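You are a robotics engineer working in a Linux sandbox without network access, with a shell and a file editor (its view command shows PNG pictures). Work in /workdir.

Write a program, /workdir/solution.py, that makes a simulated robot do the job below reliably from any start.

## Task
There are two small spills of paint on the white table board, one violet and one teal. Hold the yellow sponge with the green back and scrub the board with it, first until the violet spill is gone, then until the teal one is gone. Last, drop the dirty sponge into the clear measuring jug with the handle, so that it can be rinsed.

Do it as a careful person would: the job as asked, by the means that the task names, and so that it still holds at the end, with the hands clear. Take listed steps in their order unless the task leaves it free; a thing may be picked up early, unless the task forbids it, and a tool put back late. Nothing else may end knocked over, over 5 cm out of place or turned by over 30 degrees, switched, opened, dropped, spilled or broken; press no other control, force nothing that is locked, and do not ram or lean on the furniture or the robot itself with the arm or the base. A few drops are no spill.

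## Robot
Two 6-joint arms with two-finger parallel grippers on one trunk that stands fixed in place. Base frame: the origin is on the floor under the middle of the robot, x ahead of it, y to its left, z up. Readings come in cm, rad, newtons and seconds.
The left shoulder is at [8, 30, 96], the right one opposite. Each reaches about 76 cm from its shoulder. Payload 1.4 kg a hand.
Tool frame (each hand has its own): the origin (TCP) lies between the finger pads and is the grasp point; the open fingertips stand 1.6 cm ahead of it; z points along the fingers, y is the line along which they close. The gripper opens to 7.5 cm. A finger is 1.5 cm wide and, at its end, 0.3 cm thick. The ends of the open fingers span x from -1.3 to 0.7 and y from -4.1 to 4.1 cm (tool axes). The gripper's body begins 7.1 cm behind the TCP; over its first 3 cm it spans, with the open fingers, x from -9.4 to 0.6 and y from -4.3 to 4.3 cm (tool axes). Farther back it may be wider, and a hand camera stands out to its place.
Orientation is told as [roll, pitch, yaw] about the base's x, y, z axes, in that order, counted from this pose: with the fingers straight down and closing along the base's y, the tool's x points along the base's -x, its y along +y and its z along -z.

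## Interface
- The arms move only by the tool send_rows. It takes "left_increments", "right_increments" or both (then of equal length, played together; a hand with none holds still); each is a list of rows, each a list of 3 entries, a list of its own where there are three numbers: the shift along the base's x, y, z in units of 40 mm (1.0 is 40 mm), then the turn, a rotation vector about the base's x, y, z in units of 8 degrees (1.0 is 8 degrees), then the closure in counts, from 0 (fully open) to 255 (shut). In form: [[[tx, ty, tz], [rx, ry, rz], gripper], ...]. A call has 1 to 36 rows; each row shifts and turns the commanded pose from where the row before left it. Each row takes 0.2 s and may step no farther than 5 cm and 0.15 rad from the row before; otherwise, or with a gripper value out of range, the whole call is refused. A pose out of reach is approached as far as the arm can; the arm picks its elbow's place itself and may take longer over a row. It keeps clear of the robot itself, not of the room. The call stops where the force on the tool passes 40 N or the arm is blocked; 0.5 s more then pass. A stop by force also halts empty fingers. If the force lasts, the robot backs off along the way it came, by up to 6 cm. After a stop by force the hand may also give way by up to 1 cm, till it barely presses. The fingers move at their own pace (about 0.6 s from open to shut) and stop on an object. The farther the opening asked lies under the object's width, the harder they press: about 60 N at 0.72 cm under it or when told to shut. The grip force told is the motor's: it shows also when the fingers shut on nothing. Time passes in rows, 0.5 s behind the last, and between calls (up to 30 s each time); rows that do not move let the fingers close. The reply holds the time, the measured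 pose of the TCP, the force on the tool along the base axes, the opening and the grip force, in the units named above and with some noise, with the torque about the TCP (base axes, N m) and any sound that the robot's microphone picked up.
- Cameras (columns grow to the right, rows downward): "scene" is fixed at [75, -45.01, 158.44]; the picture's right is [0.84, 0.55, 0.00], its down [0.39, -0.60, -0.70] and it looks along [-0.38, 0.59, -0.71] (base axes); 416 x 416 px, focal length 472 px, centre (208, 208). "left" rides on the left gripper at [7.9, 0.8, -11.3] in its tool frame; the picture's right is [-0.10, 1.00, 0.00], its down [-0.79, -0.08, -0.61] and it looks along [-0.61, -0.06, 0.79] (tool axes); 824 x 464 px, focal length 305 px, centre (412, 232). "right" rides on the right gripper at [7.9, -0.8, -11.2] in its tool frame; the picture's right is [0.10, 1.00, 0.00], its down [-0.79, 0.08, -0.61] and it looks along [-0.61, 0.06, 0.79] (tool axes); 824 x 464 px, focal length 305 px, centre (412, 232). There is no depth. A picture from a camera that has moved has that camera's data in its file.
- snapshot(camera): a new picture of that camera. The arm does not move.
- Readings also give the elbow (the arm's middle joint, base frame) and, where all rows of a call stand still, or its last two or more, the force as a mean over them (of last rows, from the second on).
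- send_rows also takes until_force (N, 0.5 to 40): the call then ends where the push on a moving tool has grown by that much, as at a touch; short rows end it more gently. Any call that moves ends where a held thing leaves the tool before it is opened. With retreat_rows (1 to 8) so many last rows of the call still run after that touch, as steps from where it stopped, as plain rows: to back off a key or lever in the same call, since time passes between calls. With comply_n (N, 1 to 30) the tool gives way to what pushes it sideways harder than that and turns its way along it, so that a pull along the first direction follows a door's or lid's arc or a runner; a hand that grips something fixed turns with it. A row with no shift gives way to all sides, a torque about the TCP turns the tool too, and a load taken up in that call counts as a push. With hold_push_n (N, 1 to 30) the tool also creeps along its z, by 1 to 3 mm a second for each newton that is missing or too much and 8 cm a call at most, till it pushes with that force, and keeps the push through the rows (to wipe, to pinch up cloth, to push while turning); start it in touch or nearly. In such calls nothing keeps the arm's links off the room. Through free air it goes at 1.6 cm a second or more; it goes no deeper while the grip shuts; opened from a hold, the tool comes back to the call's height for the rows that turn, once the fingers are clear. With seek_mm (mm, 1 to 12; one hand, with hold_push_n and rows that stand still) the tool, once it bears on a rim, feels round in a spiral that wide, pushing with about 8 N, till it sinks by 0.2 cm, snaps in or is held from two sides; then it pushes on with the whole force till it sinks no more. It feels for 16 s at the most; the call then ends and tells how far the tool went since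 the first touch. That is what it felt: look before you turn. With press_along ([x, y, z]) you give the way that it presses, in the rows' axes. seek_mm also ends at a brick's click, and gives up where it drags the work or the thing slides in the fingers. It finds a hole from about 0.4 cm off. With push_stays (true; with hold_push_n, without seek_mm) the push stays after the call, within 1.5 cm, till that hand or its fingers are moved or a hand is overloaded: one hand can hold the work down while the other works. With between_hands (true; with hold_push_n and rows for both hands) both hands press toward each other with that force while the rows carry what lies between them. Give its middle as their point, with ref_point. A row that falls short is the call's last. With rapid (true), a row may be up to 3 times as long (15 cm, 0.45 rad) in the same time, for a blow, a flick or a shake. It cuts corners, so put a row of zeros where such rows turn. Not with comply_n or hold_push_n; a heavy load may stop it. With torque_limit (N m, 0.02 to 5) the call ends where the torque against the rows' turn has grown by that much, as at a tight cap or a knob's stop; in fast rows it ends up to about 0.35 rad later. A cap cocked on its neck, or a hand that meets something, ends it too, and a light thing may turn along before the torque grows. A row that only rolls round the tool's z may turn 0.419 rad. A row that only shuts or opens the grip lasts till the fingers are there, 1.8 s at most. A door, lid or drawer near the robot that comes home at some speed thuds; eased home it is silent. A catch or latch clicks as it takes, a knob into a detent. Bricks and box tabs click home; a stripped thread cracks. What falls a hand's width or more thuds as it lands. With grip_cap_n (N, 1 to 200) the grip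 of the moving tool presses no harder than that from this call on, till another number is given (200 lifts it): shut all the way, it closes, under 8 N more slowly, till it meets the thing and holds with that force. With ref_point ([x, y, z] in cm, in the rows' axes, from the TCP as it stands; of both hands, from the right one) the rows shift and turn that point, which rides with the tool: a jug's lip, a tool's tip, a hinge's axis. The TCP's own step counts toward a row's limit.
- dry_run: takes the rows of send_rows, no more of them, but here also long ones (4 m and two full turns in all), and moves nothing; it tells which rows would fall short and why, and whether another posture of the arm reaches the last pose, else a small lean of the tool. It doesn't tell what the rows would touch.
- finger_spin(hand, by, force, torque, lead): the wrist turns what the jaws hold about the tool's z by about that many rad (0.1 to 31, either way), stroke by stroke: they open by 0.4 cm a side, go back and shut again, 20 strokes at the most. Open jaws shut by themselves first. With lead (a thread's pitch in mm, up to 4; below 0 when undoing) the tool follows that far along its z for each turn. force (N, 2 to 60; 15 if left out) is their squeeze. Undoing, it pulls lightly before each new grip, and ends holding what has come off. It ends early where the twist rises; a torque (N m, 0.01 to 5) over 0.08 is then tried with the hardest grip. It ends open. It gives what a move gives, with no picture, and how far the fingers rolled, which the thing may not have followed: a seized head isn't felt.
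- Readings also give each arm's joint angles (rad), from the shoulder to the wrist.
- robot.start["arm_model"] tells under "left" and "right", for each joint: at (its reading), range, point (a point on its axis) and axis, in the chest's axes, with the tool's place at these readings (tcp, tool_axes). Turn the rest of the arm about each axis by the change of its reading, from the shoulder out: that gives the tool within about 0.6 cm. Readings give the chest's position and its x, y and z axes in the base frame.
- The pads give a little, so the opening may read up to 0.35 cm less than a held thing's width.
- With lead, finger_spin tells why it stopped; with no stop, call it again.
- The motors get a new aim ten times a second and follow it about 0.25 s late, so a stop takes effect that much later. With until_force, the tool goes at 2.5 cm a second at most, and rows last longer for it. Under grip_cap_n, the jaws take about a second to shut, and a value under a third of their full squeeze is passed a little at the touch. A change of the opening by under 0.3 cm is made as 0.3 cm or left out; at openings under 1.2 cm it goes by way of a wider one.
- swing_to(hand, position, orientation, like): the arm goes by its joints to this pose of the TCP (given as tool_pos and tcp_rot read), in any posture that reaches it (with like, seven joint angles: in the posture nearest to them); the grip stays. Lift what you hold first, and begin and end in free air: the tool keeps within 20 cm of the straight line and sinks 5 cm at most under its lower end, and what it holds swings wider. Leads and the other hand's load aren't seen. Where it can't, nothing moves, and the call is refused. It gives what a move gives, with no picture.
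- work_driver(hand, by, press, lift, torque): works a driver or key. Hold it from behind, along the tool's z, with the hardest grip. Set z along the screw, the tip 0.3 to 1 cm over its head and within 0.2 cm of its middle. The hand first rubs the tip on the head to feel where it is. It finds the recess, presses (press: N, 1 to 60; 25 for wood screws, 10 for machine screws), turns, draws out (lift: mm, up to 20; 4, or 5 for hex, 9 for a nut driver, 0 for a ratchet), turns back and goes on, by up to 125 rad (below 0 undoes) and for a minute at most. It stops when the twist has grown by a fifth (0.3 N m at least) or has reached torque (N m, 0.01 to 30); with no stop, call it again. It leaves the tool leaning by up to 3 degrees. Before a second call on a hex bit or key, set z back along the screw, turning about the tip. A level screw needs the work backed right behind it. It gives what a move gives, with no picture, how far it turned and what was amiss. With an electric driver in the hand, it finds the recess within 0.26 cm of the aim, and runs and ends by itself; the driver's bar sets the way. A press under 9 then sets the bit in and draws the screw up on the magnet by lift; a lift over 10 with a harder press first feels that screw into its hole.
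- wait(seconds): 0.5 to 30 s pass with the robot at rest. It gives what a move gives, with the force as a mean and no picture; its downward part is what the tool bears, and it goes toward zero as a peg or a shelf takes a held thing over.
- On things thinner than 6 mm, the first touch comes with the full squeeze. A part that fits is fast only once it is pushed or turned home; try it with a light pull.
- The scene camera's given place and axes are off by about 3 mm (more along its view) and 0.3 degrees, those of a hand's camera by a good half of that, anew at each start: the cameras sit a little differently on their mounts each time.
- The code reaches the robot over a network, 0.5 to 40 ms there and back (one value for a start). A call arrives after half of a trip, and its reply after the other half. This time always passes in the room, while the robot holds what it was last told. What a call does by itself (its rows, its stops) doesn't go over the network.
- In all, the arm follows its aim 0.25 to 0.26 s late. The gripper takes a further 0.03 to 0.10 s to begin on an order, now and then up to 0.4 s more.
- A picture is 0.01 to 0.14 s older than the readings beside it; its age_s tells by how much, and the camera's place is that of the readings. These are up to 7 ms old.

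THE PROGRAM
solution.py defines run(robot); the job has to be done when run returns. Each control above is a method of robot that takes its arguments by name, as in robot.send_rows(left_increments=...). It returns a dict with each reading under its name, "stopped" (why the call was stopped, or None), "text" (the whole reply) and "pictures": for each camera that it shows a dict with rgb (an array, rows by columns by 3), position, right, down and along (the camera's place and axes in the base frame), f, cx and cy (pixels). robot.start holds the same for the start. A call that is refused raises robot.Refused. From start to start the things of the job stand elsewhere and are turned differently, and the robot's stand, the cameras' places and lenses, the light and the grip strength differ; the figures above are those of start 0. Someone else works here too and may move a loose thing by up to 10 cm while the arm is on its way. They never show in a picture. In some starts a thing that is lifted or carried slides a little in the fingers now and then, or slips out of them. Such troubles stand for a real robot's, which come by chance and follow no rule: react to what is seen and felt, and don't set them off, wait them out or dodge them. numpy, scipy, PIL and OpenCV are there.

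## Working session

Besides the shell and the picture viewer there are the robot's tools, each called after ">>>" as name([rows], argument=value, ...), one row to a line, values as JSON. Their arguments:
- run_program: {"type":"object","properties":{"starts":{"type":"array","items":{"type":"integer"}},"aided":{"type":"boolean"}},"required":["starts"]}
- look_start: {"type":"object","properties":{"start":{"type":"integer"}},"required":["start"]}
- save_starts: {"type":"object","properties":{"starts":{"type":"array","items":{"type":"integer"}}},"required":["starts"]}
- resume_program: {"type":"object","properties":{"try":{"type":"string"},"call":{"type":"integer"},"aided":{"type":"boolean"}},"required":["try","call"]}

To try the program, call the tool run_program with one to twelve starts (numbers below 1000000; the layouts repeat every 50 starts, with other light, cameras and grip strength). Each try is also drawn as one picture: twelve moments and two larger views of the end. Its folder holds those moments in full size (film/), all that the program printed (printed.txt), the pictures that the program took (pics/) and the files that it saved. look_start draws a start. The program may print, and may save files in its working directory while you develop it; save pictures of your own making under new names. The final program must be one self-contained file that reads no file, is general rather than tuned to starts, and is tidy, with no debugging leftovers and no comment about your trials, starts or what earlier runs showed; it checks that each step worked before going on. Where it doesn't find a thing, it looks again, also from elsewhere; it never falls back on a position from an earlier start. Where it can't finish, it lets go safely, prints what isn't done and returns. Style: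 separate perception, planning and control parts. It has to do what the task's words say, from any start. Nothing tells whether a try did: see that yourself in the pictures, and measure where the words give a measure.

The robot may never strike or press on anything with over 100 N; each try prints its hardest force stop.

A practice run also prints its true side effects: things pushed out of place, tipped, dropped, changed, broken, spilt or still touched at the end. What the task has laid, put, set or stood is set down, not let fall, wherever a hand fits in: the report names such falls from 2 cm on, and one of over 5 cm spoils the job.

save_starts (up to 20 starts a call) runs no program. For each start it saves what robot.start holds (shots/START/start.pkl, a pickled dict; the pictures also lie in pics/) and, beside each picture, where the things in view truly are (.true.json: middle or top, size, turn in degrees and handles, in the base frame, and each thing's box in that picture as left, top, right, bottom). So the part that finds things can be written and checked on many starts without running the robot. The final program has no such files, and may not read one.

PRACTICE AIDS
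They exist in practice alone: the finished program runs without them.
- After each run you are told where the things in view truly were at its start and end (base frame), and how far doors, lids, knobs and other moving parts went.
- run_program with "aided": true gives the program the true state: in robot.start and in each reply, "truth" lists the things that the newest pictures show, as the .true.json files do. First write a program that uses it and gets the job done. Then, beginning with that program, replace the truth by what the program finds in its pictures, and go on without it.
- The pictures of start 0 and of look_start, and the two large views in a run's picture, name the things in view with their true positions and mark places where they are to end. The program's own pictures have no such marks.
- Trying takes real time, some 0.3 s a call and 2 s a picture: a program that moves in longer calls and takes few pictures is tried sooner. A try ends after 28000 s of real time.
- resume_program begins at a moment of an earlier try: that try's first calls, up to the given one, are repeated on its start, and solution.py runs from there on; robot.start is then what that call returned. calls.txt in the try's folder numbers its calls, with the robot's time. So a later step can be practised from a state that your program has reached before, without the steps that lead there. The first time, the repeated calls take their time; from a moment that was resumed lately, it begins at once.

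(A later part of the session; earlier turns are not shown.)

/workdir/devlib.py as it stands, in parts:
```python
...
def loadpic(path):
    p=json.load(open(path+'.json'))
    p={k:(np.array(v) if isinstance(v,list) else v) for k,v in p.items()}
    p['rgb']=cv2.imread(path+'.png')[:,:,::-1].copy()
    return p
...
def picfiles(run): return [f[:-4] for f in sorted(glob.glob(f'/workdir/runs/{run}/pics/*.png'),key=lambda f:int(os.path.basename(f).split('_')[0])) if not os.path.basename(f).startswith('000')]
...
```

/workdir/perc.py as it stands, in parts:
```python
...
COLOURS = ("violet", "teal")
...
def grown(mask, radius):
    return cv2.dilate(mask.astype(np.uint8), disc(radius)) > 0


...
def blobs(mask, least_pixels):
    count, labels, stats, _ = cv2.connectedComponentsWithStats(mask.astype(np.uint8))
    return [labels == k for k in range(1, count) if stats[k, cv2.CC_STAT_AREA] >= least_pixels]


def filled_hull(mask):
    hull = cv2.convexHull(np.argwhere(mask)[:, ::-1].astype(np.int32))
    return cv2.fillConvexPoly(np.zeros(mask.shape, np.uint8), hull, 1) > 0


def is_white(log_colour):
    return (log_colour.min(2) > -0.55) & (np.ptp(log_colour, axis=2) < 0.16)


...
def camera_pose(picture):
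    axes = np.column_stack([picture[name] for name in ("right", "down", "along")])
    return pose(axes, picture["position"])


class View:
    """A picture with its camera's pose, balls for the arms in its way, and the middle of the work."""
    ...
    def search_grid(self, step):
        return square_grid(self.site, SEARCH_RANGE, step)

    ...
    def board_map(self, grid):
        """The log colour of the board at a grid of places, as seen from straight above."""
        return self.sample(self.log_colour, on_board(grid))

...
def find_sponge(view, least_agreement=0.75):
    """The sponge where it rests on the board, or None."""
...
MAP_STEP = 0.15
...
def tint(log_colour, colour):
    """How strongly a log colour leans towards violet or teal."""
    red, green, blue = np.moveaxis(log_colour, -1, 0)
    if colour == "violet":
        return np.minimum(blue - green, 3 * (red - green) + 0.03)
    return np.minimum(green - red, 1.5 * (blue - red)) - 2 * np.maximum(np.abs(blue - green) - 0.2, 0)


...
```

```bash
cd /workdir && wc -l src/*.py && cat src/a_head.py && sed -n 1,260p src/b_perception.py
```

```text
  146 src/a_head.py
  509 src/b_perception.py
  400 src/c_planning.py
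  589 src/d_control.py
 1644 total
"""Scrub the violet and then the teal spill off the board, and drop the sponge into the jug.

Lengths are in cm and angles in rad. A pose is a 4 x 4 matrix in the base frame as the
scene camera sees it. The arms' own readings are centimetres and degrees off that frame,
so each arm is calibrated on the things that its hand camera sees.
"""
from contextlib import suppress
from dataclasses import dataclass, replace
from functools import cached_property
from itertools import islice, product

import cv2
import numpy as np
from scipy.ndimage import grey_dilation
from scipy.optimize import least_squares
from scipy.spatial.distance import cdist
from scipy.spatial.transform import Rotation

BOARD_Z = 76.0
SEARCH_RANGE = 42.0                         # how far from the middle of the work things are sought
SPONGE_SIZE = np.array([9.1, 6.15, 3.2])
SPONGE_BACK = 0.9                           # thickness of the green layer
JUG_HEIGHT = 14.5
JUG_FOOT_RADIUS, JUG_RIM_RADIUS, JUG_SPOUT_RADIUS = 4.95, 6.0, 7.2
RIM_Z = BOARD_Z + JUG_HEIGHT
OPEN = 7.5                                  # the widest opening of the fingers
COLOURS = ("violet", "teal")
UP = np.array([0.0, 0.0, 1.0])
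deg = np.radians


class Setback(Exception):
    """A step did not work out; it may be tried again after a fresh look."""


class Shortfall(Setback):
    """An arm did not get to where it was sent."""


class Slip(Setback):
    """The robot stopped as it felt the sponge go. A soft sponge may only have given a little."""


# ======================================================================================
# Geometry
# ======================================================================================

def pose(axes=np.eye(3), position=(0.0, 0.0, 0.0)):
    matrix = np.eye(4)
    matrix[:3, :3], matrix[:3, 3] = axes, position
    return matrix


def turn(vector):
    return cv2.Rodrigues(np.asarray(vector, float))[0]


def carry(frame, points):
    return np.asarray(points) @ frame[:3, :3].T + frame[:3, 3]


def balls_at(points, radius):
    """Balls, as rows of x, y, z and radius."""
    return np.column_stack([points, np.full(len(points), radius)])


def carry_balls(frame, balls):
    return np.column_stack([carry(frame, balls[:, :3]), balls[:, 3]])


def unit(vectors):
    return vectors / (np.linalg.norm(vectors, axis=-1, keepdims=True) + 1e-9)


def moved(frame, shift, spin=(0.0, 0.0, 0.0)):
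    """The pose shifted, and turned about its own origin, along the base axes."""
    return pose(turn(spin) @ frame[:3, :3], frame[:3, 3] + shift)


def step_between(start, end):
    """The shift and the rotation vector that take one pose to the other."""
    spin = Rotation.from_matrix(end[:3, :3] @ start[:3, :3].T).as_rotvec()
    return end[:3, 3] - start[:3, 3], spin


def is_near(first, second, distance, angle):
    shift, spin = step_between(first, second)
    return np.linalg.norm(shift) <= distance and np.linalg.norm(spin) <= angle


def interpolate(start, end, distance, angle):
    """Poses on the straight way to the end, no farther apart than the given steps."""
    shift, spin = step_between(start, end)
    count = int(max(np.linalg.norm(shift) / distance, np.linalg.norm(spin) / angle)) + 1
    return [moved(start, shift * k / count, spin * k / count) for k in range(1, count + 1)]


def heading(angle):
    return np.stack([np.cos(angle), np.sin(angle), np.zeros_like(angle)], -1)


def on_board(xy, height=0.0):
    return np.insert(np.asarray(xy, float), 2, BOARD_Z + height, axis=-1)


def hand_axes(yaw, tilt, lean=0.0):
    """Tool axes for fingers that point down, then swing by tilt towards the heading yaw."""
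    return turn(UP * yaw) @ turn([0, -tilt, 0]) @ turn([lean, 0, 0]) @ np.diag([-1.0, 1.0, -1.0])


def box_corners(half):
    return np.array(list(product((-1, 1), repeat=3))) * half


def square_grid(centre, radius, step):
    offsets = np.arange(-radius, radius + step / 2, step)
    return np.stack(np.meshgrid(centre[0] + offsets, centre[1] + offsets, indexing="ij"), -1)


def round_grid(centre, radius, step):
    grid = square_grid(centre, radius, step).reshape(-1, 2)
    return grid[np.linalg.norm(grid - centre[:2], axis=1) <= radius + 0.01]


def hull_of(points):
    return points[cv2.convexHull(points.astype(np.float32), returnPoints=False)[:, 0]]


def distance_outside(hull, points):
    normals = unit(np.roll(hull, -1, 0) - hull)[:, ::-1] * [1, -1]
    if np.sum((hull.mean(0) - hull) * normals) > 0:
        normals = -normals
    return (points @ normals.T - np.sum(hull * normals, 1)).max(-1)


def sight_blocked(eye, rays, balls):
    """Which of the sight lines pass through a ball."""
    towards = balls[:, :3] - eye
    tangent = np.sum(towards ** 2, axis=1) - balls[:, 3] ** 2
    return (rays @ towards[tangent > 0].T > np.sqrt(tangent[tangent > 0])).any(-1)


def room_between(balls, others):
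    return np.min(cdist(balls[:, :3], others[:, :3]) - balls[:, 3:] - others[:, 3])


# ======================================================================================
# Perception
# ======================================================================================

def disc(radius):
    return cv2.getStructuringElement(cv2.MORPH_ELLIPSE, (2 * radius + 1, 2 * radius + 1))


def grown(mask, radius):
    return cv2.dilate(mask.astype(np.uint8), disc(radius)) > 0


def despeckled(mask):
    return cv2.morphologyEx(mask.astype(np.uint8), cv2.MORPH_OPEN, np.ones((3, 3))) > 0


def blobs(mask, least_pixels):
    count, labels, stats, _ = cv2.connectedComponentsWithStats(mask.astype(np.uint8))
    return [labels == k for k in range(1, count) if stats[k, cv2.CC_STAT_AREA] >= least_pixels]


def filled_hull(mask):
    hull = cv2.convexHull(np.argwhere(mask)[:, ::-1].astype(np.int32))
    return cv2.fillConvexPoly(np.zeros(mask.shape, np.uint8), hull, 1) > 0


def is_white(log_colour):
    return (log_colour.min(2) > -0.55) & (np.ptp(log_colour, axis=2) < 0.16)


def pixels_of(mask):
    return np.argwhere(mask)[:, ::-1] + 0.5


def camera_pose(picture):
    axes = np.column_stack([picture[name] for name in ("right", "down", "along")])
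    return pose(axes, picture["position"])


class View:
    """A picture with its camera's pose, balls for the arms in its way, and the middle of the work."""

    def __init__(self, picture, frame, balls, site):
        self.frame, self.eye, self.balls, self.site = frame, frame[:3, 3], balls, site
        self.rgb = np.asarray(picture["rgb"])
        self.focal = picture["f"]
        self.centre = np.array([picture["cx"], picture["cy"]])

    def search_grid(self, step):
        return square_grid(self.site, SEARCH_RANGE, step)

    def is_searched(self, places):
        return np.abs(places[..., :2] - self.site).max(-1) <= SEARCH_RANGE

    def depth(self, points):
        return (points - self.eye) @ self.frame[:3, 2]

    def project(self, points):
        local = (points - self.eye) @ self.frame[:3, :3]
        return self.centre + self.focal * local[..., :2] / np.maximum(local[..., 2:], 0.5)

    def rays(self, pixels):
        flat = (pixels - self.centre) / self.focal
        return unit(flat @ self.frame[:3, :2].T + self.frame[:3, 2])

    def at_height(self, pixels, z):
        rays = self.rays(pixels)
        return self.eye + rays * (z - self.eye[2]) / np.minimum(rays[..., 2:], -1e-3)

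    def sample(self, image, points):
        """The image's values at a 2-D array of points; NaN outside the picture."""
        pixels = (self.project(points) - 0.5).astype(np.float32)
        return cv2.remap(image, pixels[..., 0], pixels[..., 1], cv2.INTER_LINEAR,
                         borderValue=(np.nan,) * 3)

    @cached_property
    def coarse_pixels(self):
        height, width = self.rgb.shape[:2]
        return np.dstack(np.meshgrid(np.arange(2, width, 4), np.arange(2, height, 4)))

    @cached_property
    def colour(self):
        """The picture scaled so that the board is a neutral white of about 1."""
        few = self.rgb[2::4, 2::4].astype(np.float32)
        over_board = self.is_searched(self.at_height(self.coarse_pixels, BOARD_Z))
        pale = few[over_board & (few.min(2) > 0.7 * few.max(2)) & (few.max(2) > 80)]
        pale = pale if len(pale) > 50 else few.reshape(-1, 3)
        white = np.median(pale[pale.sum(1) >= np.median(pale.sum(1))], 0)
        return cv2.GaussianBlur((self.rgb + np.float32(2)) / (white + 2), (0, 0), 0.7)

    @cached_property
    def hsv(self):
        return cv2.split(cv2.cvtColor(self.colour, cv2.COLOR_RGB2HSV))

    @cached_property
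    def green(self):
        """Plainly green pixels, and the paler ones joined to them: at a slant the back has a sheen."""
        hue, saturation, value = self.hsv
        plain = despeckled((hue > 85) & (hue < 168) & (saturation > 0.2) & (value > 0.08))
        pale = despeckled((hue > 110) & (hue < 168) & (saturation > 0.1) & (value > 0.2) & (value < 0.6))
        labels = cv2.connectedComponents((plain | pale).astype(np.uint8))[1]
        return np.isin(labels, np.unique(labels[plain]))

    @cached_property
    def sponge_coloured(self):
        hue, saturation, value = self.hsv
        yellow = (hue > 42) & (hue <= 85) & (saturation > 0.33) & (value > 0.15)
        both = (yellow | self.green).astype(np.uint8)
        return despeckled(cv2.morphologyEx(both, cv2.MORPH_CLOSE, np.ones((3, 3))))

    @cached_property
    def dark(self):
        """Pixels of the robot's dark grey."""
        _, saturation, value = self.hsv
        return despeckled((value < 0.36) & (saturation < 0.25) & ~self.sponge_coloured)

    @cached_property
    def blocked(self):
        """Pixels that the arms may cover."""
        coarse = sight_blocked(self.eye, self.rays(self.coarse_pixels), self.balls).astype(np.uint8)
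        return cv2.resize(coarse, self.rgb.shape[1::-1], interpolation=cv2.INTER_NEAREST) > 0

    @cached_property
    def log_colour(self):
        """The logarithm of the colour; NaN where the arms or the sponge are in the way."""
        hidden = self.blocked | grown(self.sponge_coloured, 2)
        return np.where(hidden[..., None], np.float32(np.nan), np.log(self.colour))

    @cached_property
    def shade_slope(self):
        """The gradient of the log brightness, per pixel."""
        shade = cv2.GaussianBlur(self.log_colour.mean(2), (3, 3), 0.6)
        return np.dstack([cv2.Sobel(shade, -1, 1, 0), cv2.Sobel(shade, -1, 0, 1)]) / 8

    def board_map(self, grid):
        """The log colour of the board at a grid of places, as seen from straight above."""
        return self.sample(self.log_colour, on_board(grid))

    def covered(self, places, surface, radius):
        """Which places are seen through, or just past, a thing with these points on it."""
        return sight_blocked(self.eye, unit(places - self.eye), balls_at(surface, radius))


# ---- The sponge ----------------------------------------------------------------------

def rounded_slab(bottom, top, radius=0.6, bevel=0.18):
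    """Points on a layer of the sponge, in the sponge's own axes (z towards its back)."""
    arc = np.linspace(0, np.pi / 2, 4)
    rings = ((bottom, bevel), (bottom + bevel, 0), (top - bevel, 0), (top, bevel))
    return np.array([[sx * (SPONGE_SIZE[0] / 2 - radius + (radius - inset) * np.cos(a)),
                      sy * (SPONGE_SIZE[1] / 2 - radius + (radius - inset) * np.sin(a)), z]
                     for (z, inset), sx, sy, a in product(rings, (-1, 1), (-1, 1), arc)])


SEAM_Z = SPONGE_SIZE[2] / 2 - SPONGE_BACK
WHOLE_SLAB = rounded_slab(-SPONGE_SIZE[2] / 2, SPONGE_SIZE[2] / 2)
GREEN_SLAB = rounded_slab(SEAM_Z, SPONGE_SIZE[2] / 2)
YELLOW_SLAB = rounded_slab(-SPONGE_SIZE[2] / 2, SEAM_Z)
WAYS_TO_LIE = (np.eye(3), turn([np.pi, 0, 0]), turn([np.pi / 2, 0, 0]), turn([0, np.pi / 2, 0]))


@dataclass(frozen=True)
class Sponge:
    frame: np.ndarray       # at its middle, with z upwards when it rests on the board
    lie: np.ndarray         # its own axes within that frame

    @property
    def centre(self):
        return self.frame[:3, 3]

    @property
    def half(self):
        return np.abs(self.lie) @ SPONGE_SIZE / 2

    @property
    def corners(self):
        return carry(self.frame, box_corners(self.half))

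    def carried(self, frame):
        return replace(self, frame=frame @ self.frame)

    def turned(self, angle):
        """The same sponge, described in a frame that is turned about its z."""
        spin = turn(UP * angle)
        return Sponge(self.frame @ pose(spin), spin.T @ self.lie)

    def outlines(self, view):
        """Hulls in the picture of the whole and of the nearer layer; and if that is green."""
        own = self.frame @ pose(self.lie)
        green_nearer = (view.eye - self.centre) @ own[:3, 2] > SEAM_Z
        slabs = (WHOLE_SLAB, GREEN_SLAB if green_nearer else YELLOW_SLAB)
        return [hull_of(view.project(carry(own, slab))) for slab in slabs], green_nearer


class SpongePatch:
    """A green and yellow patch of a picture, to which the sponge's shape is fitted."""

    def __init__(self, view, mask):
        self.view, self.mask = view, mask
        self.green = mask & view.green
        self.middle = pixels_of(mask).mean(0)

    @cached_property
    def edges(self):
        """Free outline points of the whole, of its yellow part and of its green part."""
        cut_off = grown(self.view.dark, 3)
        cut_off[:2], cut_off[-2:], cut_off[:, :2], cut_off[:, -2:] = True, True, True, True
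        found = []
        for mask in (self.mask, despeckled(self.mask & ~self.green), self.green):
            lines = cv2.findContours(mask.astype(np.uint8), cv2.RETR_EXTERNAL, cv2.CHAIN_APPROX_NONE)[0]
            line = max(lines, key=len)[:, 0] if lines else np.zeros((0, 2), int)
            line = line[~cut_off[line[:, 1], line[:, 0]]]
            found.append(line[::1 + len(line) // 200] + 0.5)
        return found

    def agreement(self, sponge):
        """The share (0 to 1) of the pixels on which the shape and the patch agree."""
        (whole, layer), green_nearer = sponge.outlines(self.view)
        drawn = np.zeros(self.mask.shape, np.uint8)
        for hull, green in ((whole, not green_nearer), (layer, green_nearer)):
            eighths = np.round((hull - 0.5) * 8).astype(np.int32)
            cv2.fillConvexPoly(drawn, eighths, 1 + int(green), shift=3)
        counted = self.mask | ((drawn > 0) & ~self.view.dark)
        return np.mean(drawn[counted] == self.mask[counted] * (1 + self.green[counted]))

    def fit(self, guess, lift_spread, tilt_spread):
        """The pose near the guess whose outlines lie best on those of the patch."""
        spread = np.array([5.0, 5.0, lift_spread, tilt_spread, tilt_spread, 0.5])
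        layer_edge = self.edges[1 + int(guess.outlines(self.view)[1])]

        def candidate(change):
            return replace(guess, frame=moved(guess.frame, change[:3], change[3:]))

        def misfit(change):
            (whole, layer), _ = candidate(change).outlines(self.view)
            return np.concatenate([distance_outside(whole, self.edges[0]) + 0.5,
                                   distance_outside(layer, layer_edge) + 0.5, change / spread])

        change = np.zeros(6)
        for softness in (15.0, 1.0):
            change = least_squares(misfit, change, loss="soft_l1", f_scale=softness,
                                   x_scale=np.minimum(spread, [1, 1, 1, 0.1, 0.1, 0.1]), max_nfev=25).x
        return candidate(change)

    def resting_sponge(self):
        """The best fit among the ways in which the sponge can rest on the board."""
        fits = []
        for lie in WAYS_TO_LIE:
            centre = self.view.at_height(self.middle, BOARD_Z + Sponge(np.eye(4), lie).half[2])
            guesses = [Sponge(pose(turn(UP * yaw), centre), lie) for yaw in deg(np.arange(0, 360, 20))]
            fits.append(self.fit(max(guesses, key=self.agreement), 0.005, 0.001))
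            if self.agreement(fits[-1]) > 0.85:
                break
        return max(fits, key=self.agreement)


def sponge_patches(view):
    """The green and yellow patches of a picture, largest first."""
    return [SpongePatch(view, mask) for mask in sorted(blobs(view.sponge_coloured, 60), key=np.sum)[::-1]]
```

```bash
cd /workdir && python3 -c "
from PIL import Image
a=Image.open('runs/039_start326177/pics/000_scene.png').resize((832,832),Image.LANCZOS)
b=Image.open('runs/039_start326177/pics/009_right.png')
c=Image.open('runs/039_start326177/pics/015_right.png')
m=Image.new('RGB',(832+824,928));m.paste(a,(0,0));m.paste(b,(832,0));m.paste(c,(832,464));m.save('tmp/f.png')"; sed -n 260,306p src/b_perception.py; cat runs/039_start326177/calls.txt | head -30; cat devlib.py; cat t_gap.py | head -30
```

```text
def find_sponge(view, least_agreement=0.75):
    """The sponge where it rests on the board, or None."""
    best = None
    for patch in sponge_patches(view):
        place = view.at_height(patch.middle, BOARD_Z + 2)
        area = patch.mask.sum() * (view.depth(place) / view.focal) ** 2
        if view.is_searched(place) and 12 < area < 160:
            sponge = patch.resting_sponge()
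            if patch.agreement(sponge) >= least_agreement:
                best, least_agreement = sponge, patch.agreement(sponge)
    return best


def track_sponge(view, expected, least_agreement=0.8):
    """The sponge's full pose as a hand camera sees it near the expected one, or None."""
    distance = np.linalg.norm(expected.centre - view.eye)
    for patch in sponge_patches(view)[:8]:
        shift = view.eye + distance * view.rays(patch.middle) - expected.centre
        if np.linalg.norm(shift) < 2.0 + 0.2 * distance:
            shifted = replace(expected, frame=moved(expected.frame, shift))
            sponge = patch.fit(max(expected, shifted, key=patch.agreement), 3.0, 0.1)
            if patch.agreement(sponge) >= least_agreement:
                return sponge
    return None


# ---- The paint -----------------------------------------------------------------------

MAP_STEP = 0.15


@dataclass(frozen=True)
class Spill:
    centre: np.ndarray
    radius: float
    whole: bool             # seen with nothing in the way


def tint(log_colour, colour):
    """How strongly a log colour leans towards violet or teal."""
    red, green, blue = np.moveaxis(log_colour, -1, 0)
    if colour == "violet":
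        return np.minimum(blue - green, 3 * (red - green) + 0.03)
    return np.minimum(green - red, 1.5 * (blue - red)) - 2 * np.maximum(np.abs(blue - green) - 0.2, 0)

1 0.0 s snapshot
2 3.1 s send_rows
3 5.4 s send_rows
4 8.3 s send_rows
5 11.0 s send_rows
6 11.0 s snapshot
7 11.1 s snapshot
8 11.1 s snapshot
9 15.4 s send_rows
10 18.4 s send_rows
11 18.4 s snapshot
12 18.4 s snapshot
13 18.4 s snapshot
14 23.1 s send_rows
15 26.3 s send_rows
16 26.3 s snapshot
17 26.3 s snapshot
18 26.4 s snapshot
19 30.8 s send_rows
20 33.6 s send_rows
21 33.6 s snapshot
22 33.6 s snapshot
23 33.6 s snapshot
24 38.5 s send_rows
25 40.9 s send_rows
26 40.9 s snapshot
27 41.0 s snapshot
28 41.0 s snapshot
29 45.2 s send_rows
30 48.2 s send_rows
import json,pickle,numpy as np,cv2
def load(s): return pickle.load(open(f'/workdir/shots/{s}/start.pkl','rb'))
def truth(s):
    th={}
    for c in ['scene','left','right']:
        for t in json.load(open(f'/workdir/shots/{s}/pics/000_{c}.true.json'))['things']:
            th.setdefault(t['name'],t)
    return th
def proj(p,P):
    d=np.asarray(P,float)-p['position']
    z=d@p['along']
    return np.stack([p['cx']+p['f']*(d@p['right'])/z,p['cy']+p['f']*(d@p['down'])/z],-1)
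def back(p,uv,z):
    uv=np.asarray(uv,float)
    r=p['along']+((uv[...,0:1]-p['cx'])*p['right']+(uv[...,1:2]-p['cy'])*p['down'])/p['f']
    return p['position']+r*((z-p['position'][2])/r[...,2:3])
def jug_axis(t):
    a=np.radians(t['yaw']); return np.array(t['centre'][:2])-1.45*np.array([np.cos(a),np.sin(a)]),a
def ortho(p,z=76.0,x0=20,x1=90,y0=-45,y1=45,res=0.2):
    X,Y=np.meshgrid(np.arange(x1,x0,-res),np.arange(y1,y0,-res),indexing='ij')
    uv=proj(p,np.stack([X,Y,np.full_like(X,z)],-1)).astype(np.float32)
    return cv2.remap(p['rgb'],uv[...,0]-.5,uv[...,1]-.5,cv2.INTER_LINEAR),X,Y
def loadpic(path):
    p=json.load(open(path+'.json'))
    p={k:(np.array(v) if isinstance(v,list) else v) for k,v in p.items()}
    p['rgb']=cv2.imread(path+'.png')[:,:,::-1].copy()
    return p
import glob,os
def picfiles(run): return [f[:-4] for f in sorted(glob.glob(f'/workdir/runs/{run}/pics/*.png'),key=lambda f:int(os.path.basename(f).split('_')[0])) if not os.path.basename(f).startswith('000')]
def pic(run,n): return loadpic(picfiles(run)[int(str(n).split('_')[0])])
def stand(s):
    """2x2 rotation and shift taking table coordinates (those of start 20) to the base frame of start s"""
    ref={'spirit level':(53.5,-21.0,-90),'paper towel':(87.7,15.4,None),'paint tray':(77.5,65.0,None),'dial':(78,-8,None)}
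    th=truth(s); a=0.0 if s%50 in (20,25,27) else np.pi/4
    if 'spirit level' in th: a=np.radians(th['spirit level']['yaw']+90)
    R=np.array([[np.cos(a),-np.sin(a)],[np.sin(a),np.cos(a)]])
    for n,v in ref.items():
        if n in th: return R,np.array(th[n]['centre'][:2])-R@np.array(v[:2])
def spills(s):
    R,t=stand(s); return [R@np.array(v)+t for v in ((40.0,12.8),(38.0,-15.2))]
import glob,sys
from perc import *
from devlib import loadpic,picfiles
seen={}
for run in sorted(glob.glob('runs/0[23]*_start*'),reverse=True):
    n=int(run.split('start')[1])%50; r=run[5:]
    if n in seen or r[:3] in('029','030','021','022','023','024','025','026','027'): continue
    sc=[p for p in picfiles(r) if p.endswith('scene')]
    if len(sc)<4: continue
    p=loadpic(sc[1]); fr=camera_pose(p); al,eye=fr[:3,2:].T
    site=(eye+al*(96-eye[2])/al[2])[:2]
    v=View(p,fr,np.array([[0,0,-500,1.]]),site); s=find_sponge(v); out=[]
    if s is None: continue
    for c in COLOURS:
        sp=find_spill(v,c)
        if sp is None: out.append(None); continue
        loc=carry(np.linalg.inv(s.frame),on_board(sp.centre))[:2]
        out.append(round(float(np.linalg.norm(np.maximum(np.abs(loc)-s.half[:2],0))-sp.radius),1))
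        out.append(round(float(sp.radius),1))
    seen[n]=(r,out)
for n in sorted(seen,key=lambda n:(seen[n][1][-2] if seen[n][1][-1] else 99)): print(n,seen[n])
```

View /workdir/tmp/f.png

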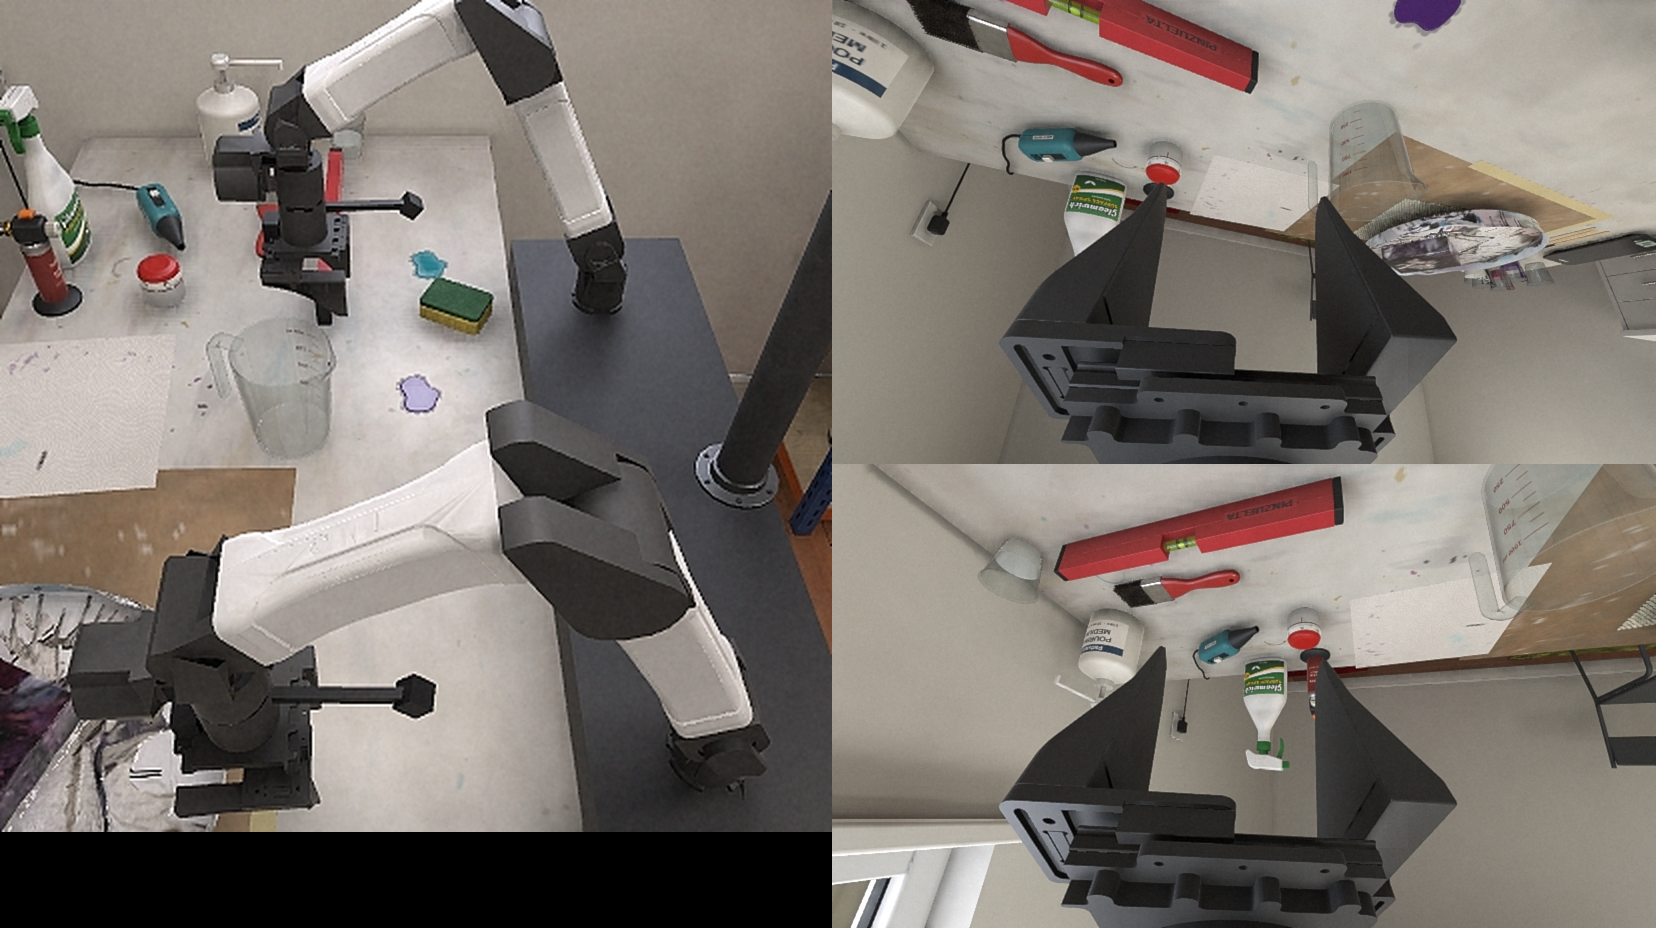

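```bash
cd /workdir && sed -n 230,589p src/d_control.py
```

```text
        at_jug = self.jug is not None and np.linalg.norm(tcp[:2] - self.jug.axis) < JUG_RIM_RADIUS
        if tcp[2] < (RIM_Z if at_jug else BOARD_Z) + HOVER:
            self.rise(arm, HOVER + 1)

    def lookouts(self):
        """Poses for both arms that show the known things above all, and the board round them."""
        places = [spill.centre for spill in self.spills]
        places += [] if self.sponge is None else [self.sponge.centre[:2]]
        points = [on_board(round_grid(self.rig.site, 30.0, 10.0))]
        points += [on_board(round_grid(place, 6.0, 3.0)) for place in places]
        points += [] if self.jug is None else [self.jug.surface[::10]]
        return list(zip(*(self.planner(arm).lookouts(np.vstack(points)) for arm in self.rig.arms)))

    def park(self, lookout):
        for arm, tool in zip(self.rig.arms, lookout):
            with suppress(Shortfall):
                self.travel(arm, tool)

    # ---- Looking ----

    def sightings(self, arm, view):
        """The bearings of the sponge and the puddles in a hand view, for calibration."""
        known, seen = [], []
        sponge = self.sponge and track_sponge(view, self.sponge)
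        if sponge:
            known, seen = list(self.sponge.corners), list(sponge.corners)
        for colour, chore in self.chores.items():
            again = chore.before is None and chore.spill.whole and find_spill(view, colour)
            if again and again.whole and np.linalg.norm(again.centre - chore.spill.centre) < 12:
                known.append(on_board(chore.spill.centre))
                seen.append(on_board(again.centre))
        if not known:
            return []
        return [Sighting(arm.angles, np.array(known), unit(carry(np.linalg.inv(view.frame), seen)))]

    def glance(self):
        """Note the things before anything moves. Better views replace these notes later."""
        scene = self.rig.look()
        self.note_things(scene)
        self.jug = find_jug([scene])
        for chore in self.chores.values():
            chore.spill = replace(chore.spill, whole=False)

    def note_spill(self, view, colour):
        """Note a spill that is new, or of which only a part was seen so far."""
        chore = self.chores.get(colour)
        if chore is None or not (chore.spill.whole or chore.before):
            spill = find_spill(view, colour)
            if spill and chore is None:
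                self.chores[colour] = Chore(spill)
            elif spill and spill.whole:
                chore.spill = spill

    def note_things(self, view):
        self.sponge = self.sponge or find_sponge(view)
        for colour in self.dirty:
            self.note_spill(view, colour)

    def sponge_in_jug(self, views):
        self.jug = find_jug(views) or self.jug
        return is_sponge_in_jug(views, self.jug)

    def follow_jug(self, arm, scene):
        """Look for the jug past the working arm, note it if it was moved, and tell if it was seen."""
        seen = find_jug([scene, arm.other.look()], self.jug.axis)
        if seen and np.linalg.norm(seen.axis - self.jug.axis) > 1.2:
            self.jug = seen
        return seen is not None

    def survey(self):
        """Find all things, with the arms out of the way; look from elsewhere for what is missing."""
        lookouts, self.sponge = self.lookouts(), None
        for lookout in lookouts:
            self.park(lookout)
            scene = self.rig.look()
            pictures = {arm: self.rig.picture(arm.side) for arm in self.rig.arms}
            views = [arm.view_of(pictures[arm]) for arm in pictures]
            if not self.dirty and self.sponge_in_jug([scene] + views):
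                self.rinsing = True
                return
            self.note_things(scene)
            for arm, view in zip(pictures, views):
                arm.kinematics.calibrate(self.sightings(arm, view))
            views = [arm.view_of(pictures[arm]) for arm in pictures]
            for view in views:
                self.note_things(view)
            jug = find_jug([scene] + views)
            self.jug = jug or self.jug
            found = {"sponge": self.sponge, "jug": jug}
            found.update({f"{colour} spill": self.chores.get(colour) for colour in self.dirty})
            missing = [name for name, thing in found.items() if thing is None]
            if not missing:
                if self.sponge_home is None:
                    self.sponge_home = self.sponge.centre[:2]
                self.board = find_board([scene] + views, self.sponge, self.spills)
                self.park(lookouts[0])
                return
        raise Setback("cannot find the " + " and the ".join(missing))

    def calibrate(self, arm):
        """Look at the sponge from several sides, and make sure that it lay still meanwhile."""
        sponge, sightings = self.sponge, []
        for tool in self.planner(arm).calibration_poses(sponge):
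            with suppress(Shortfall):
                self.travel(arm, tool)
                sightings += self.sightings(arm, arm.look())
        self.survey()
        if np.linalg.norm(self.sponge.corners[:, None] - sponge.corners, axis=2).min(1).max() > 0.8:
            raise Setback("the sponge was moved")
        if len(sightings) < 3:
            raise Setback("the hand camera does not get a good look at the sponge")
        arm.kinematics.calibrate(sightings)
        arm.calibrated = True

    # ---- Holding the sponge ----

    def choose(self, planning):
        """The arm whose plan is the cheapest, calibrated if the plan can be used, and that plan."""
        while True:
            plans = {arm: planning(arm, self.sponge) for arm in self.rig.arms}
            arm = min(plans, key=lambda each: plans[each].cost + 2 * (not each.calibrated))
            if arm.calibrated or plans[arm].cost >= BARRED:
                return arm, plans[arm]
            self.calibrate(arm)

    def plan_grasp(self, arm, sponge):
        """The grasp that serves the remaining steps best, the earlier ones above all."""
        planner, costs = self.planner(arm), {}

        def use(held):
            key = np.ptp(held.corners, axis=0).round(1).tobytes()
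            if key not in costs:
                steps = [planner.scrub(held, self.chores[colour].spill.centre) for colour in self.dirty]
                steps.append(planner.drop(held))
                costs[key] = sum(min(step.cost, BARRED / 2 / 3 ** k) for k, step in enumerate(steps))
            return costs[key]

        return planner.grasp(sponge, use, arm.tried_grasps)

    def drag_clear(self):
        """Draw the sponge out of a cramped place with the fingertips, towards the spills' middle."""
        self.drags += 1
        goal = np.mean([spill.centre for spill in self.spills], axis=0)
        arm, plan = self.choose(lambda each, sponge: self.planner(each).drag(sponge, goal))
        if plan.cost >= BARRED:
            raise Setback("no hand can touch the sponge")
        arm.opening = DRAG_OPENING
        self.travel(arm, moved(plan.tool, UP * HOVER))
        arm.touch_down(plan.tool, arm.press_at(plan.tool))
        arm.follow([moved(arm.pose, plan.shift)], 0.8)
        self.rise(arm, HOVER)
        arm.release()

    def pick_up(self, arm, plan):
        if plan.cost >= BARRED:
            raise Setback("no hand can get at the sponge")
        arm.tried_grasps.append(plan.tool)
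        sponge = self.close_in(arm, plan)
        arm.pinch(held_in(arm.pose, sponge))

    def close_in(self, arm, plan):
        """Bring the open fingers round the sponge, steering by the hand camera.

        The last height matters too: fingers that grip too deep would scrape on the board.
        """
        grip, sponge = np.linalg.inv(plan.sponge.frame) @ plan.tool, plan.sponge
        self.travel(arm, backed_off(plan.tool, 10))
        self.follow_jug(arm, self.rig.look())
        if self.planner(arm).risk(plan.tool, hand_balls(), -1.0) >= BARRED:
            raise Setback("the jug was moved into the hand's way")
        for back, tolerance in ((10, 9.0), (6.5, 1.0), (4, 0.3), (1.8, 0.45), (0, 0.7)):
            for _ in range(4):
                arm.reach(backed_off(sponge.frame @ grip, back), tolerance=0.5 if back > 5 else 0.2)
                sponge = track_sponge(arm.look(), sponge, 0.7)
                if sponge is None or not is_near(sponge.frame, plan.sponge.frame, 3.5, deg(18)):
                    raise Setback("the sponge is not where it was")
                to_go = step_between(arm.pose, backed_off(sponge.frame @ grip, back))[0]
                if abs(to_go @ arm.pose[:3, 1]) < tolerance and abs(to_go @ UP) < 0.28 + back:
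                    break
            else:
                raise Setback("the fingers do not line up with the sponge")
        return sponge

    def check_hold(self, arm):
        """Make sure that the sponge is well in the hand, and follow it where it has slid a little."""
        view = arm.look()
        seen = arm.feels_sponge and track_sponge(view, arm.held.carried(arm.pose), 0.65)
        if not seen:
            raise Setback("the sponge is not properly in the hand")
        held = held_in(arm.pose, seen, forward=-0.55)       # its pinched waist makes it look farther
        if not is_near(held.frame, arm.held.frame, 0.7, deg(10)):
            arm.held = held
        if held.centre[2] - held.half[2] > 0.8 or abs(held.centre[0]) > 2.5:
            raise Setback("the sponge has slid too far in the fingers")
        return view

    def put_down(self, arm):
        """Set the sponge on a free place of the board, from where it can be taken up well."""
        planner, balls = self.planner(arm), hand_balls(arm.held)
        cleaned = [chore.spill.centre for chore in self.chores.values() if chore.clean]
        plans = []
        for place, swing in product([self.sponge_home] + cleaned, deg([0, 45, -45, 90, -90])):
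            tool = holding_over(arm.held, place, planner.bearing(place) + swing)
            cost = planner.risk(tool, balls, 1.5) + abs(swing) + 0.3 * planner.overhang(tool)
            if cost < BARRED:
                grasps = [self.plan_grasp(each, arm.held.carried(tool)) for each in self.rig.arms]
                cost += min(cheapest(grasps).cost, BARRED) / 2
            plans.append(Plan(cost, tool))
        tool = cheapest(plans).tool
        self.travel(arm, moved(tool, UP * HOVER))
        with suppress(Setback):
            arm.touch_down(tool, 0.6)

    def let_go(self, arm):
        """Leave the hand open and clear of the board. It opens only once the sponge is set down."""
        for _ in range(3):
            with suppress(Setback, self.rig.robot.Refused):
                if arm.feels_sponge:
                    self.put_down(arm)
                arm.release()
                self.get_clear(arm)
                return

    # ---- Scrubbing ----

    def inspect(self, arm, chore):
        """Views of the spill's place by the hand and the scene camera, always from the same pose."""
        site = chore.spill.centre
        if chore.lookout[0] is not arm:
            ends = [self.sponge_home, self.jug.axis, arm.kinematics.base[:2]]
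            ends += [spill.centre for spill in self.spills]
            places = [site + distance * unit(end - site) for end in ends for distance in (12, 16, 20)
                      if distance < np.linalg.norm(end - site) + 3]
            plan = self.planner(arm).inspection(arm.held, site, places)
            if plan.cost >= BARRED:
                raise Setback("this hold gives no look at the paint")
            chore.lookout = (arm, plan.tool)
        self.travel(arm, chore.lookout[1])
        arm.reach(chore.lookout[1], tolerance=0.5)
        views = [self.check_hold(arm), self.rig.look()]
        self.follow_jug(arm, views[1])
        return views

    def plan_rub(self, arm, place):
        plan = self.planner(arm).scrub(arm.held, place)
        if plan.cost >= BARRED:
            raise Setback("this hold does not reach the paint")
        return plan

    def rub(self, arm, place):
        self.travel(arm, moved(self.plan_rub(arm, place).tool, UP * HOVER))
        self.check_hold(arm)
        self.follow_jug(arm, self.rig.look())
        plan = self.plan_rub(arm, place)
        arm.touch_down(plan.tool, arm.press_at(plan.tool))
        arm.wipe(spiral(plan))
        self.rise(arm, HOVER + PRESS)

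    def scrub(self, arm, colour):
        """Scrub the spill, then whatever is left of it, until the board is clean there."""
        chore = self.chores[colour]
        if chore.before is None:
            before = self.inspect(arm, chore)
            for view in reversed(before):
                self.note_spill(view, colour)
            chore.before = before
        while not chore.clean and len(chore.rubbed) < MOST_RUBS:
            place = (chore.remains or [chore.spill])[0].centre
            if chore.remains and self.planner(arm).scrub(arm.held, place).cost >= BARRED:
                place = chore.spill.centre
            self.rub(arm, place)
            chore.rubbed += (place,)
            after = self.inspect(arm, chore)
            marks, in_sight = find_remains(chore.before, after, chore.spill, colour, self.jug)
            # A speck that stays as it is under the sponge is an old stain of the board.
            chore.remains = [mark for mark in marks if mark.radius > 0.6 or all(
                np.linalg.norm(mark.centre - earlier) > 1.0 for earlier in chore.rubbed[1:])]
            chore.clean = not chore.remains and in_sight > 0.8
            if not chore.clean and len(chore.rubbed) % 3 == 0:
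                raise Setback("this hold does not get the paint off")
        self.dirty.remove(colour)

    # ---- Dropping the sponge ----

    def drop(self, arm):
        """Hold the sponge into the jug's mouth, wherever the jug stands by then, and let go."""
        for _ in range(6):
            held, jug, plan = arm.held, self.jug, self.planner(arm).drop(arm.held)
            if plan.cost >= BARRED:
                raise Setback("this hold does not reach the jug")
            high = backed_off(moved(plan.tool, UP * 10), 4)
            self.travel(arm, high, over_jug=True)
            for tool in (high, moved(plan.tool, UP * 4), plan.tool):
                arm.reach(tool, tolerance=1.5 if tool is high else 0.35)
                if tool is not plan.tool:
                    self.check_hold(arm)
                if not self.follow_jug(arm, self.rig.look()):
                    raise Setback("the jug is not where it was")
                if arm.held is not held or self.jug is not jug:
                    break
            else:
                arm.confirm(plan.tool, 1.2)
                arm.release()
                arm.follow([moved(plan.tool, UP * 4), high], 1.5)
                return
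        raise Setback("the sponge and the jug do not line up")

    # ---- The whole job ----

    def use_sponge(self, arm):
        """Scrub and drop. After a slip the work goes on if the hold is still seen to be good."""
        for _ in range(MOST_SLIPS):
            with suppress(Slip):
                self.get_clear(arm)
                self.check_hold(arm)
                while self.dirty:
                    self.scrub(arm, self.dirty[0])
                self.drop(arm)
                return
        raise Setback("the sponge keeps slipping")

    def advance(self):
        self.survey()
        if self.rinsing:
            return
        arm, plan = self.choose(self.plan_grasp)
        if self.planner(arm).is_cramped(plan) and self.drags < MOST_DRAGS:
            self.drag_clear()
        else:
            self.pick_up(arm, plan)
            self.use_sponge(arm)

    def do(self):
        self.glance()
        for arm in self.rig.arms:
            with suppress(Setback):
                self.rise(arm, 11.0)
        for _ in range(MOST_ROUNDS):
            try:
                self.advance()
            except (Setback, self.rig.robot.Refused) as trouble:
                print(f"Setback: {trouble}")
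                for arm in self.rig.arms:
                    self.let_go(arm)
            if self.rinsing:
                return
        with suppress(Setback, self.rig.robot.Refused):
            self.park(self.lookouts()[0])


def run(robot):
    job = Job(robot)
    job.do()
    undone = [f"the {colour} spill is not seen to be gone" for colour in COLOURS
              if colour not in job.chores or not job.chores[colour].clean]
    undone += ["the sponge is not seen in the jug"] * (not job.rinsing)
    if undone:
        print("Not done: " + "; ".join(undone) + ".")
    else:
        print("Both spills are gone and the sponge is in the jug.")
```

```bash
cd /workdir && cat > t_teal.py <<'E'
import sys
from perc import *
from devlib import loadpic,picfiles
run=sys.argv[1]
sc=[p for p in picfiles(run) if p.endswith('scene')]
ims=[]
for f in sc[:5]:
    p=loadpic(f); fr=camera_pose(p); al,eye=fr[:3,2:].T
    site=(eye+al*(96-eye[2])/al[2])[:2]
    view=View(p,fr,np.array([[0,0,-500,1.]]),site)
    print(f,site,find_sponge(view).centre)
    for colour in COLOURS:
        grid = view.search_grid(MAP_STEP)
        board = view.board_map(grid)
        unseen = np.isnan(board[..., 0])
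        board = np.nan_to_num(board)
        strength, white = tint(board, colour), is_white(board)
        tinted = (strength > 0.07) & (board.max(2) > -1.6)
        for blob in blobs(grown(tinted, 4), 400):
            inside = filled_hull(blob & tinted)
            ring = grown(inside, 12) & ~grown(inside, 5) & ~unseen
            area, whole = inside.sum() * MAP_STEP ** 2, not unseen[grown(inside, 3)].any()
            if area>3: print('  ',colour,grid[inside].mean(0).round(1),round(area,1),whole,round(white[ring].mean(),2),round(board[ring].mean(1).std(),3))
            if colour=='teal' and 6<area<40 and white[ring].mean()>0.6:
                i,j=np.argwhere(inside).mean(0).astype(int); s=np.s_[i-60:i+60,j-60:j+60]
                im=np.exp(board[s])*200; im[unseen[s]]=(255,0,255); im2=im.copy(); im2[ring[s]&~white[s]]=(255,0,0); im2[ring[s]&white[s]]*=0.8; im2[inside[s]]*=(1,1,0.3)
                ims.append(np.vstack([im,im2]))
cv2.imwrite('tmp/f.png',cv2.resize(np.clip(np.hstack(ims),0,255).astype(np.uint8)[:,:,::-1],None,fx=3,fy=3,interpolation=0))
E
python3 t_teal.py 039_start326177; grep -n "def lookouts" -A32 src/c_planning.py
```

```text
/workdir/runs/039_start326177/pics/001_scene [30.64269995 -0.50818572] [ 24.15540839 -38.86422755  77.60006044]
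   violet [ 30.  -22.2] 30.7 True 1.0 0.022
   violet [61.5 27.3] 6.9 True 0.71 0.331
   violet [69.4 23.3] 71.0 False 0.66 0.521
   teal [-6.2 -9.8] 6.2 True 0.02 0.399
/workdir/runs/039_start326177/pics/008_scene [30.64269995 -0.50818572] [ 24.1421557  -38.84234119  77.60004431]
   violet [ 30.1 -22.1] 29.0 True 1.0 0.021
   violet [60.  23.2] 67.0 True 0.86 0.291
   violet [69.3 23.2] 75.5 False 0.78 0.339
278:    def lookouts(self, points):
279-        """Poses out of the way for looking over the points. Each shows what those before it do not."""
280-        outward, balls, options = np.sign(self.kinematics.base[1]), hand_balls(), []
281-        for (x, y, z), yaw, tilt in product(PERCHES, deg([-20, 0, 20, 40, 60]), deg([0, 15, 30, 45])):
282-            tool = pose(hand_axes(-outward * yaw, tilt), (x, outward * y, z))
283-            if np.max(outward * carry(tool, balls[:, :3])[:, 1] + balls[:, 3]) <= PERCH_LIMIT:
284-                cost = self.risk(tool, balls) + (PERCH_LIMIT - y + x) / 20
285-                options.append((Plan(cost, tool), self.blind_spots(tool, None, points)))
286-        weights, poses = np.ones((2, len(points))), []
287-        for _ in range(LOOKOUTS):
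288-            weights *= np.array([[3.0], [8.0]]) / weights.sum(1, keepdims=True)
289-            best, blind = min(options, key=lambda option: option[0].cost + np.sum(weights * option[1]))
290-            poses.append(best.tool)
291-            options = [option for option in options if not is_near(option[0].tool, best.tool, 5, deg(25))]
292-            weights[~blind] *= 0.1
293-        return poses
294-
295-    def calibration_poses(self, sponge):
296-        """Poses from which the hand camera sees the sponge closely, from different sides."""
297-        def facing(yaw, tilt, lean, back):
298-            axes = hand_axes(self.bearing(sponge.centre) + yaw, tilt, lean)
299-            return pose(axes, sponge.centre + axes @ [1.5, 0.0, -back])
300-
301-        poses, balls = [], hand_balls()
302-        for yaw, tilt, lean in deg([[0, 25, 0], [45, 25, 0], [0, 12, 20], [0, 42, 0], [0, 12, -20],
303-                                    [-45, 25, 0], [0, 0, 0]]):
304-            options = (facing(yaw, tilt + change, lean, back)
305-                       for change, back in product(deg([0, -12, 12, -24, 24, -36]), (13, 17, 21, 26)))
306-            poses += islice((tool for tool in options if self.risk(tool, balls, 3.0) < BARRED), 1)
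307-        return poses
308-
309-    def grasp(self, sponge, use, tried):
310-        """The best grasp across the sponge, unlike those tried before; use(held) rates the hold."""Traceback (most recent call last):
  File "/workdir/t_teal.py", line 11, in <module>
    print(f,site,find_sponge(view).centre)
                 ^^^^^^^^^^^^^^^^^^^^^^^^
AttributeError: 'NoneType' object has no attribute 'centre'
```

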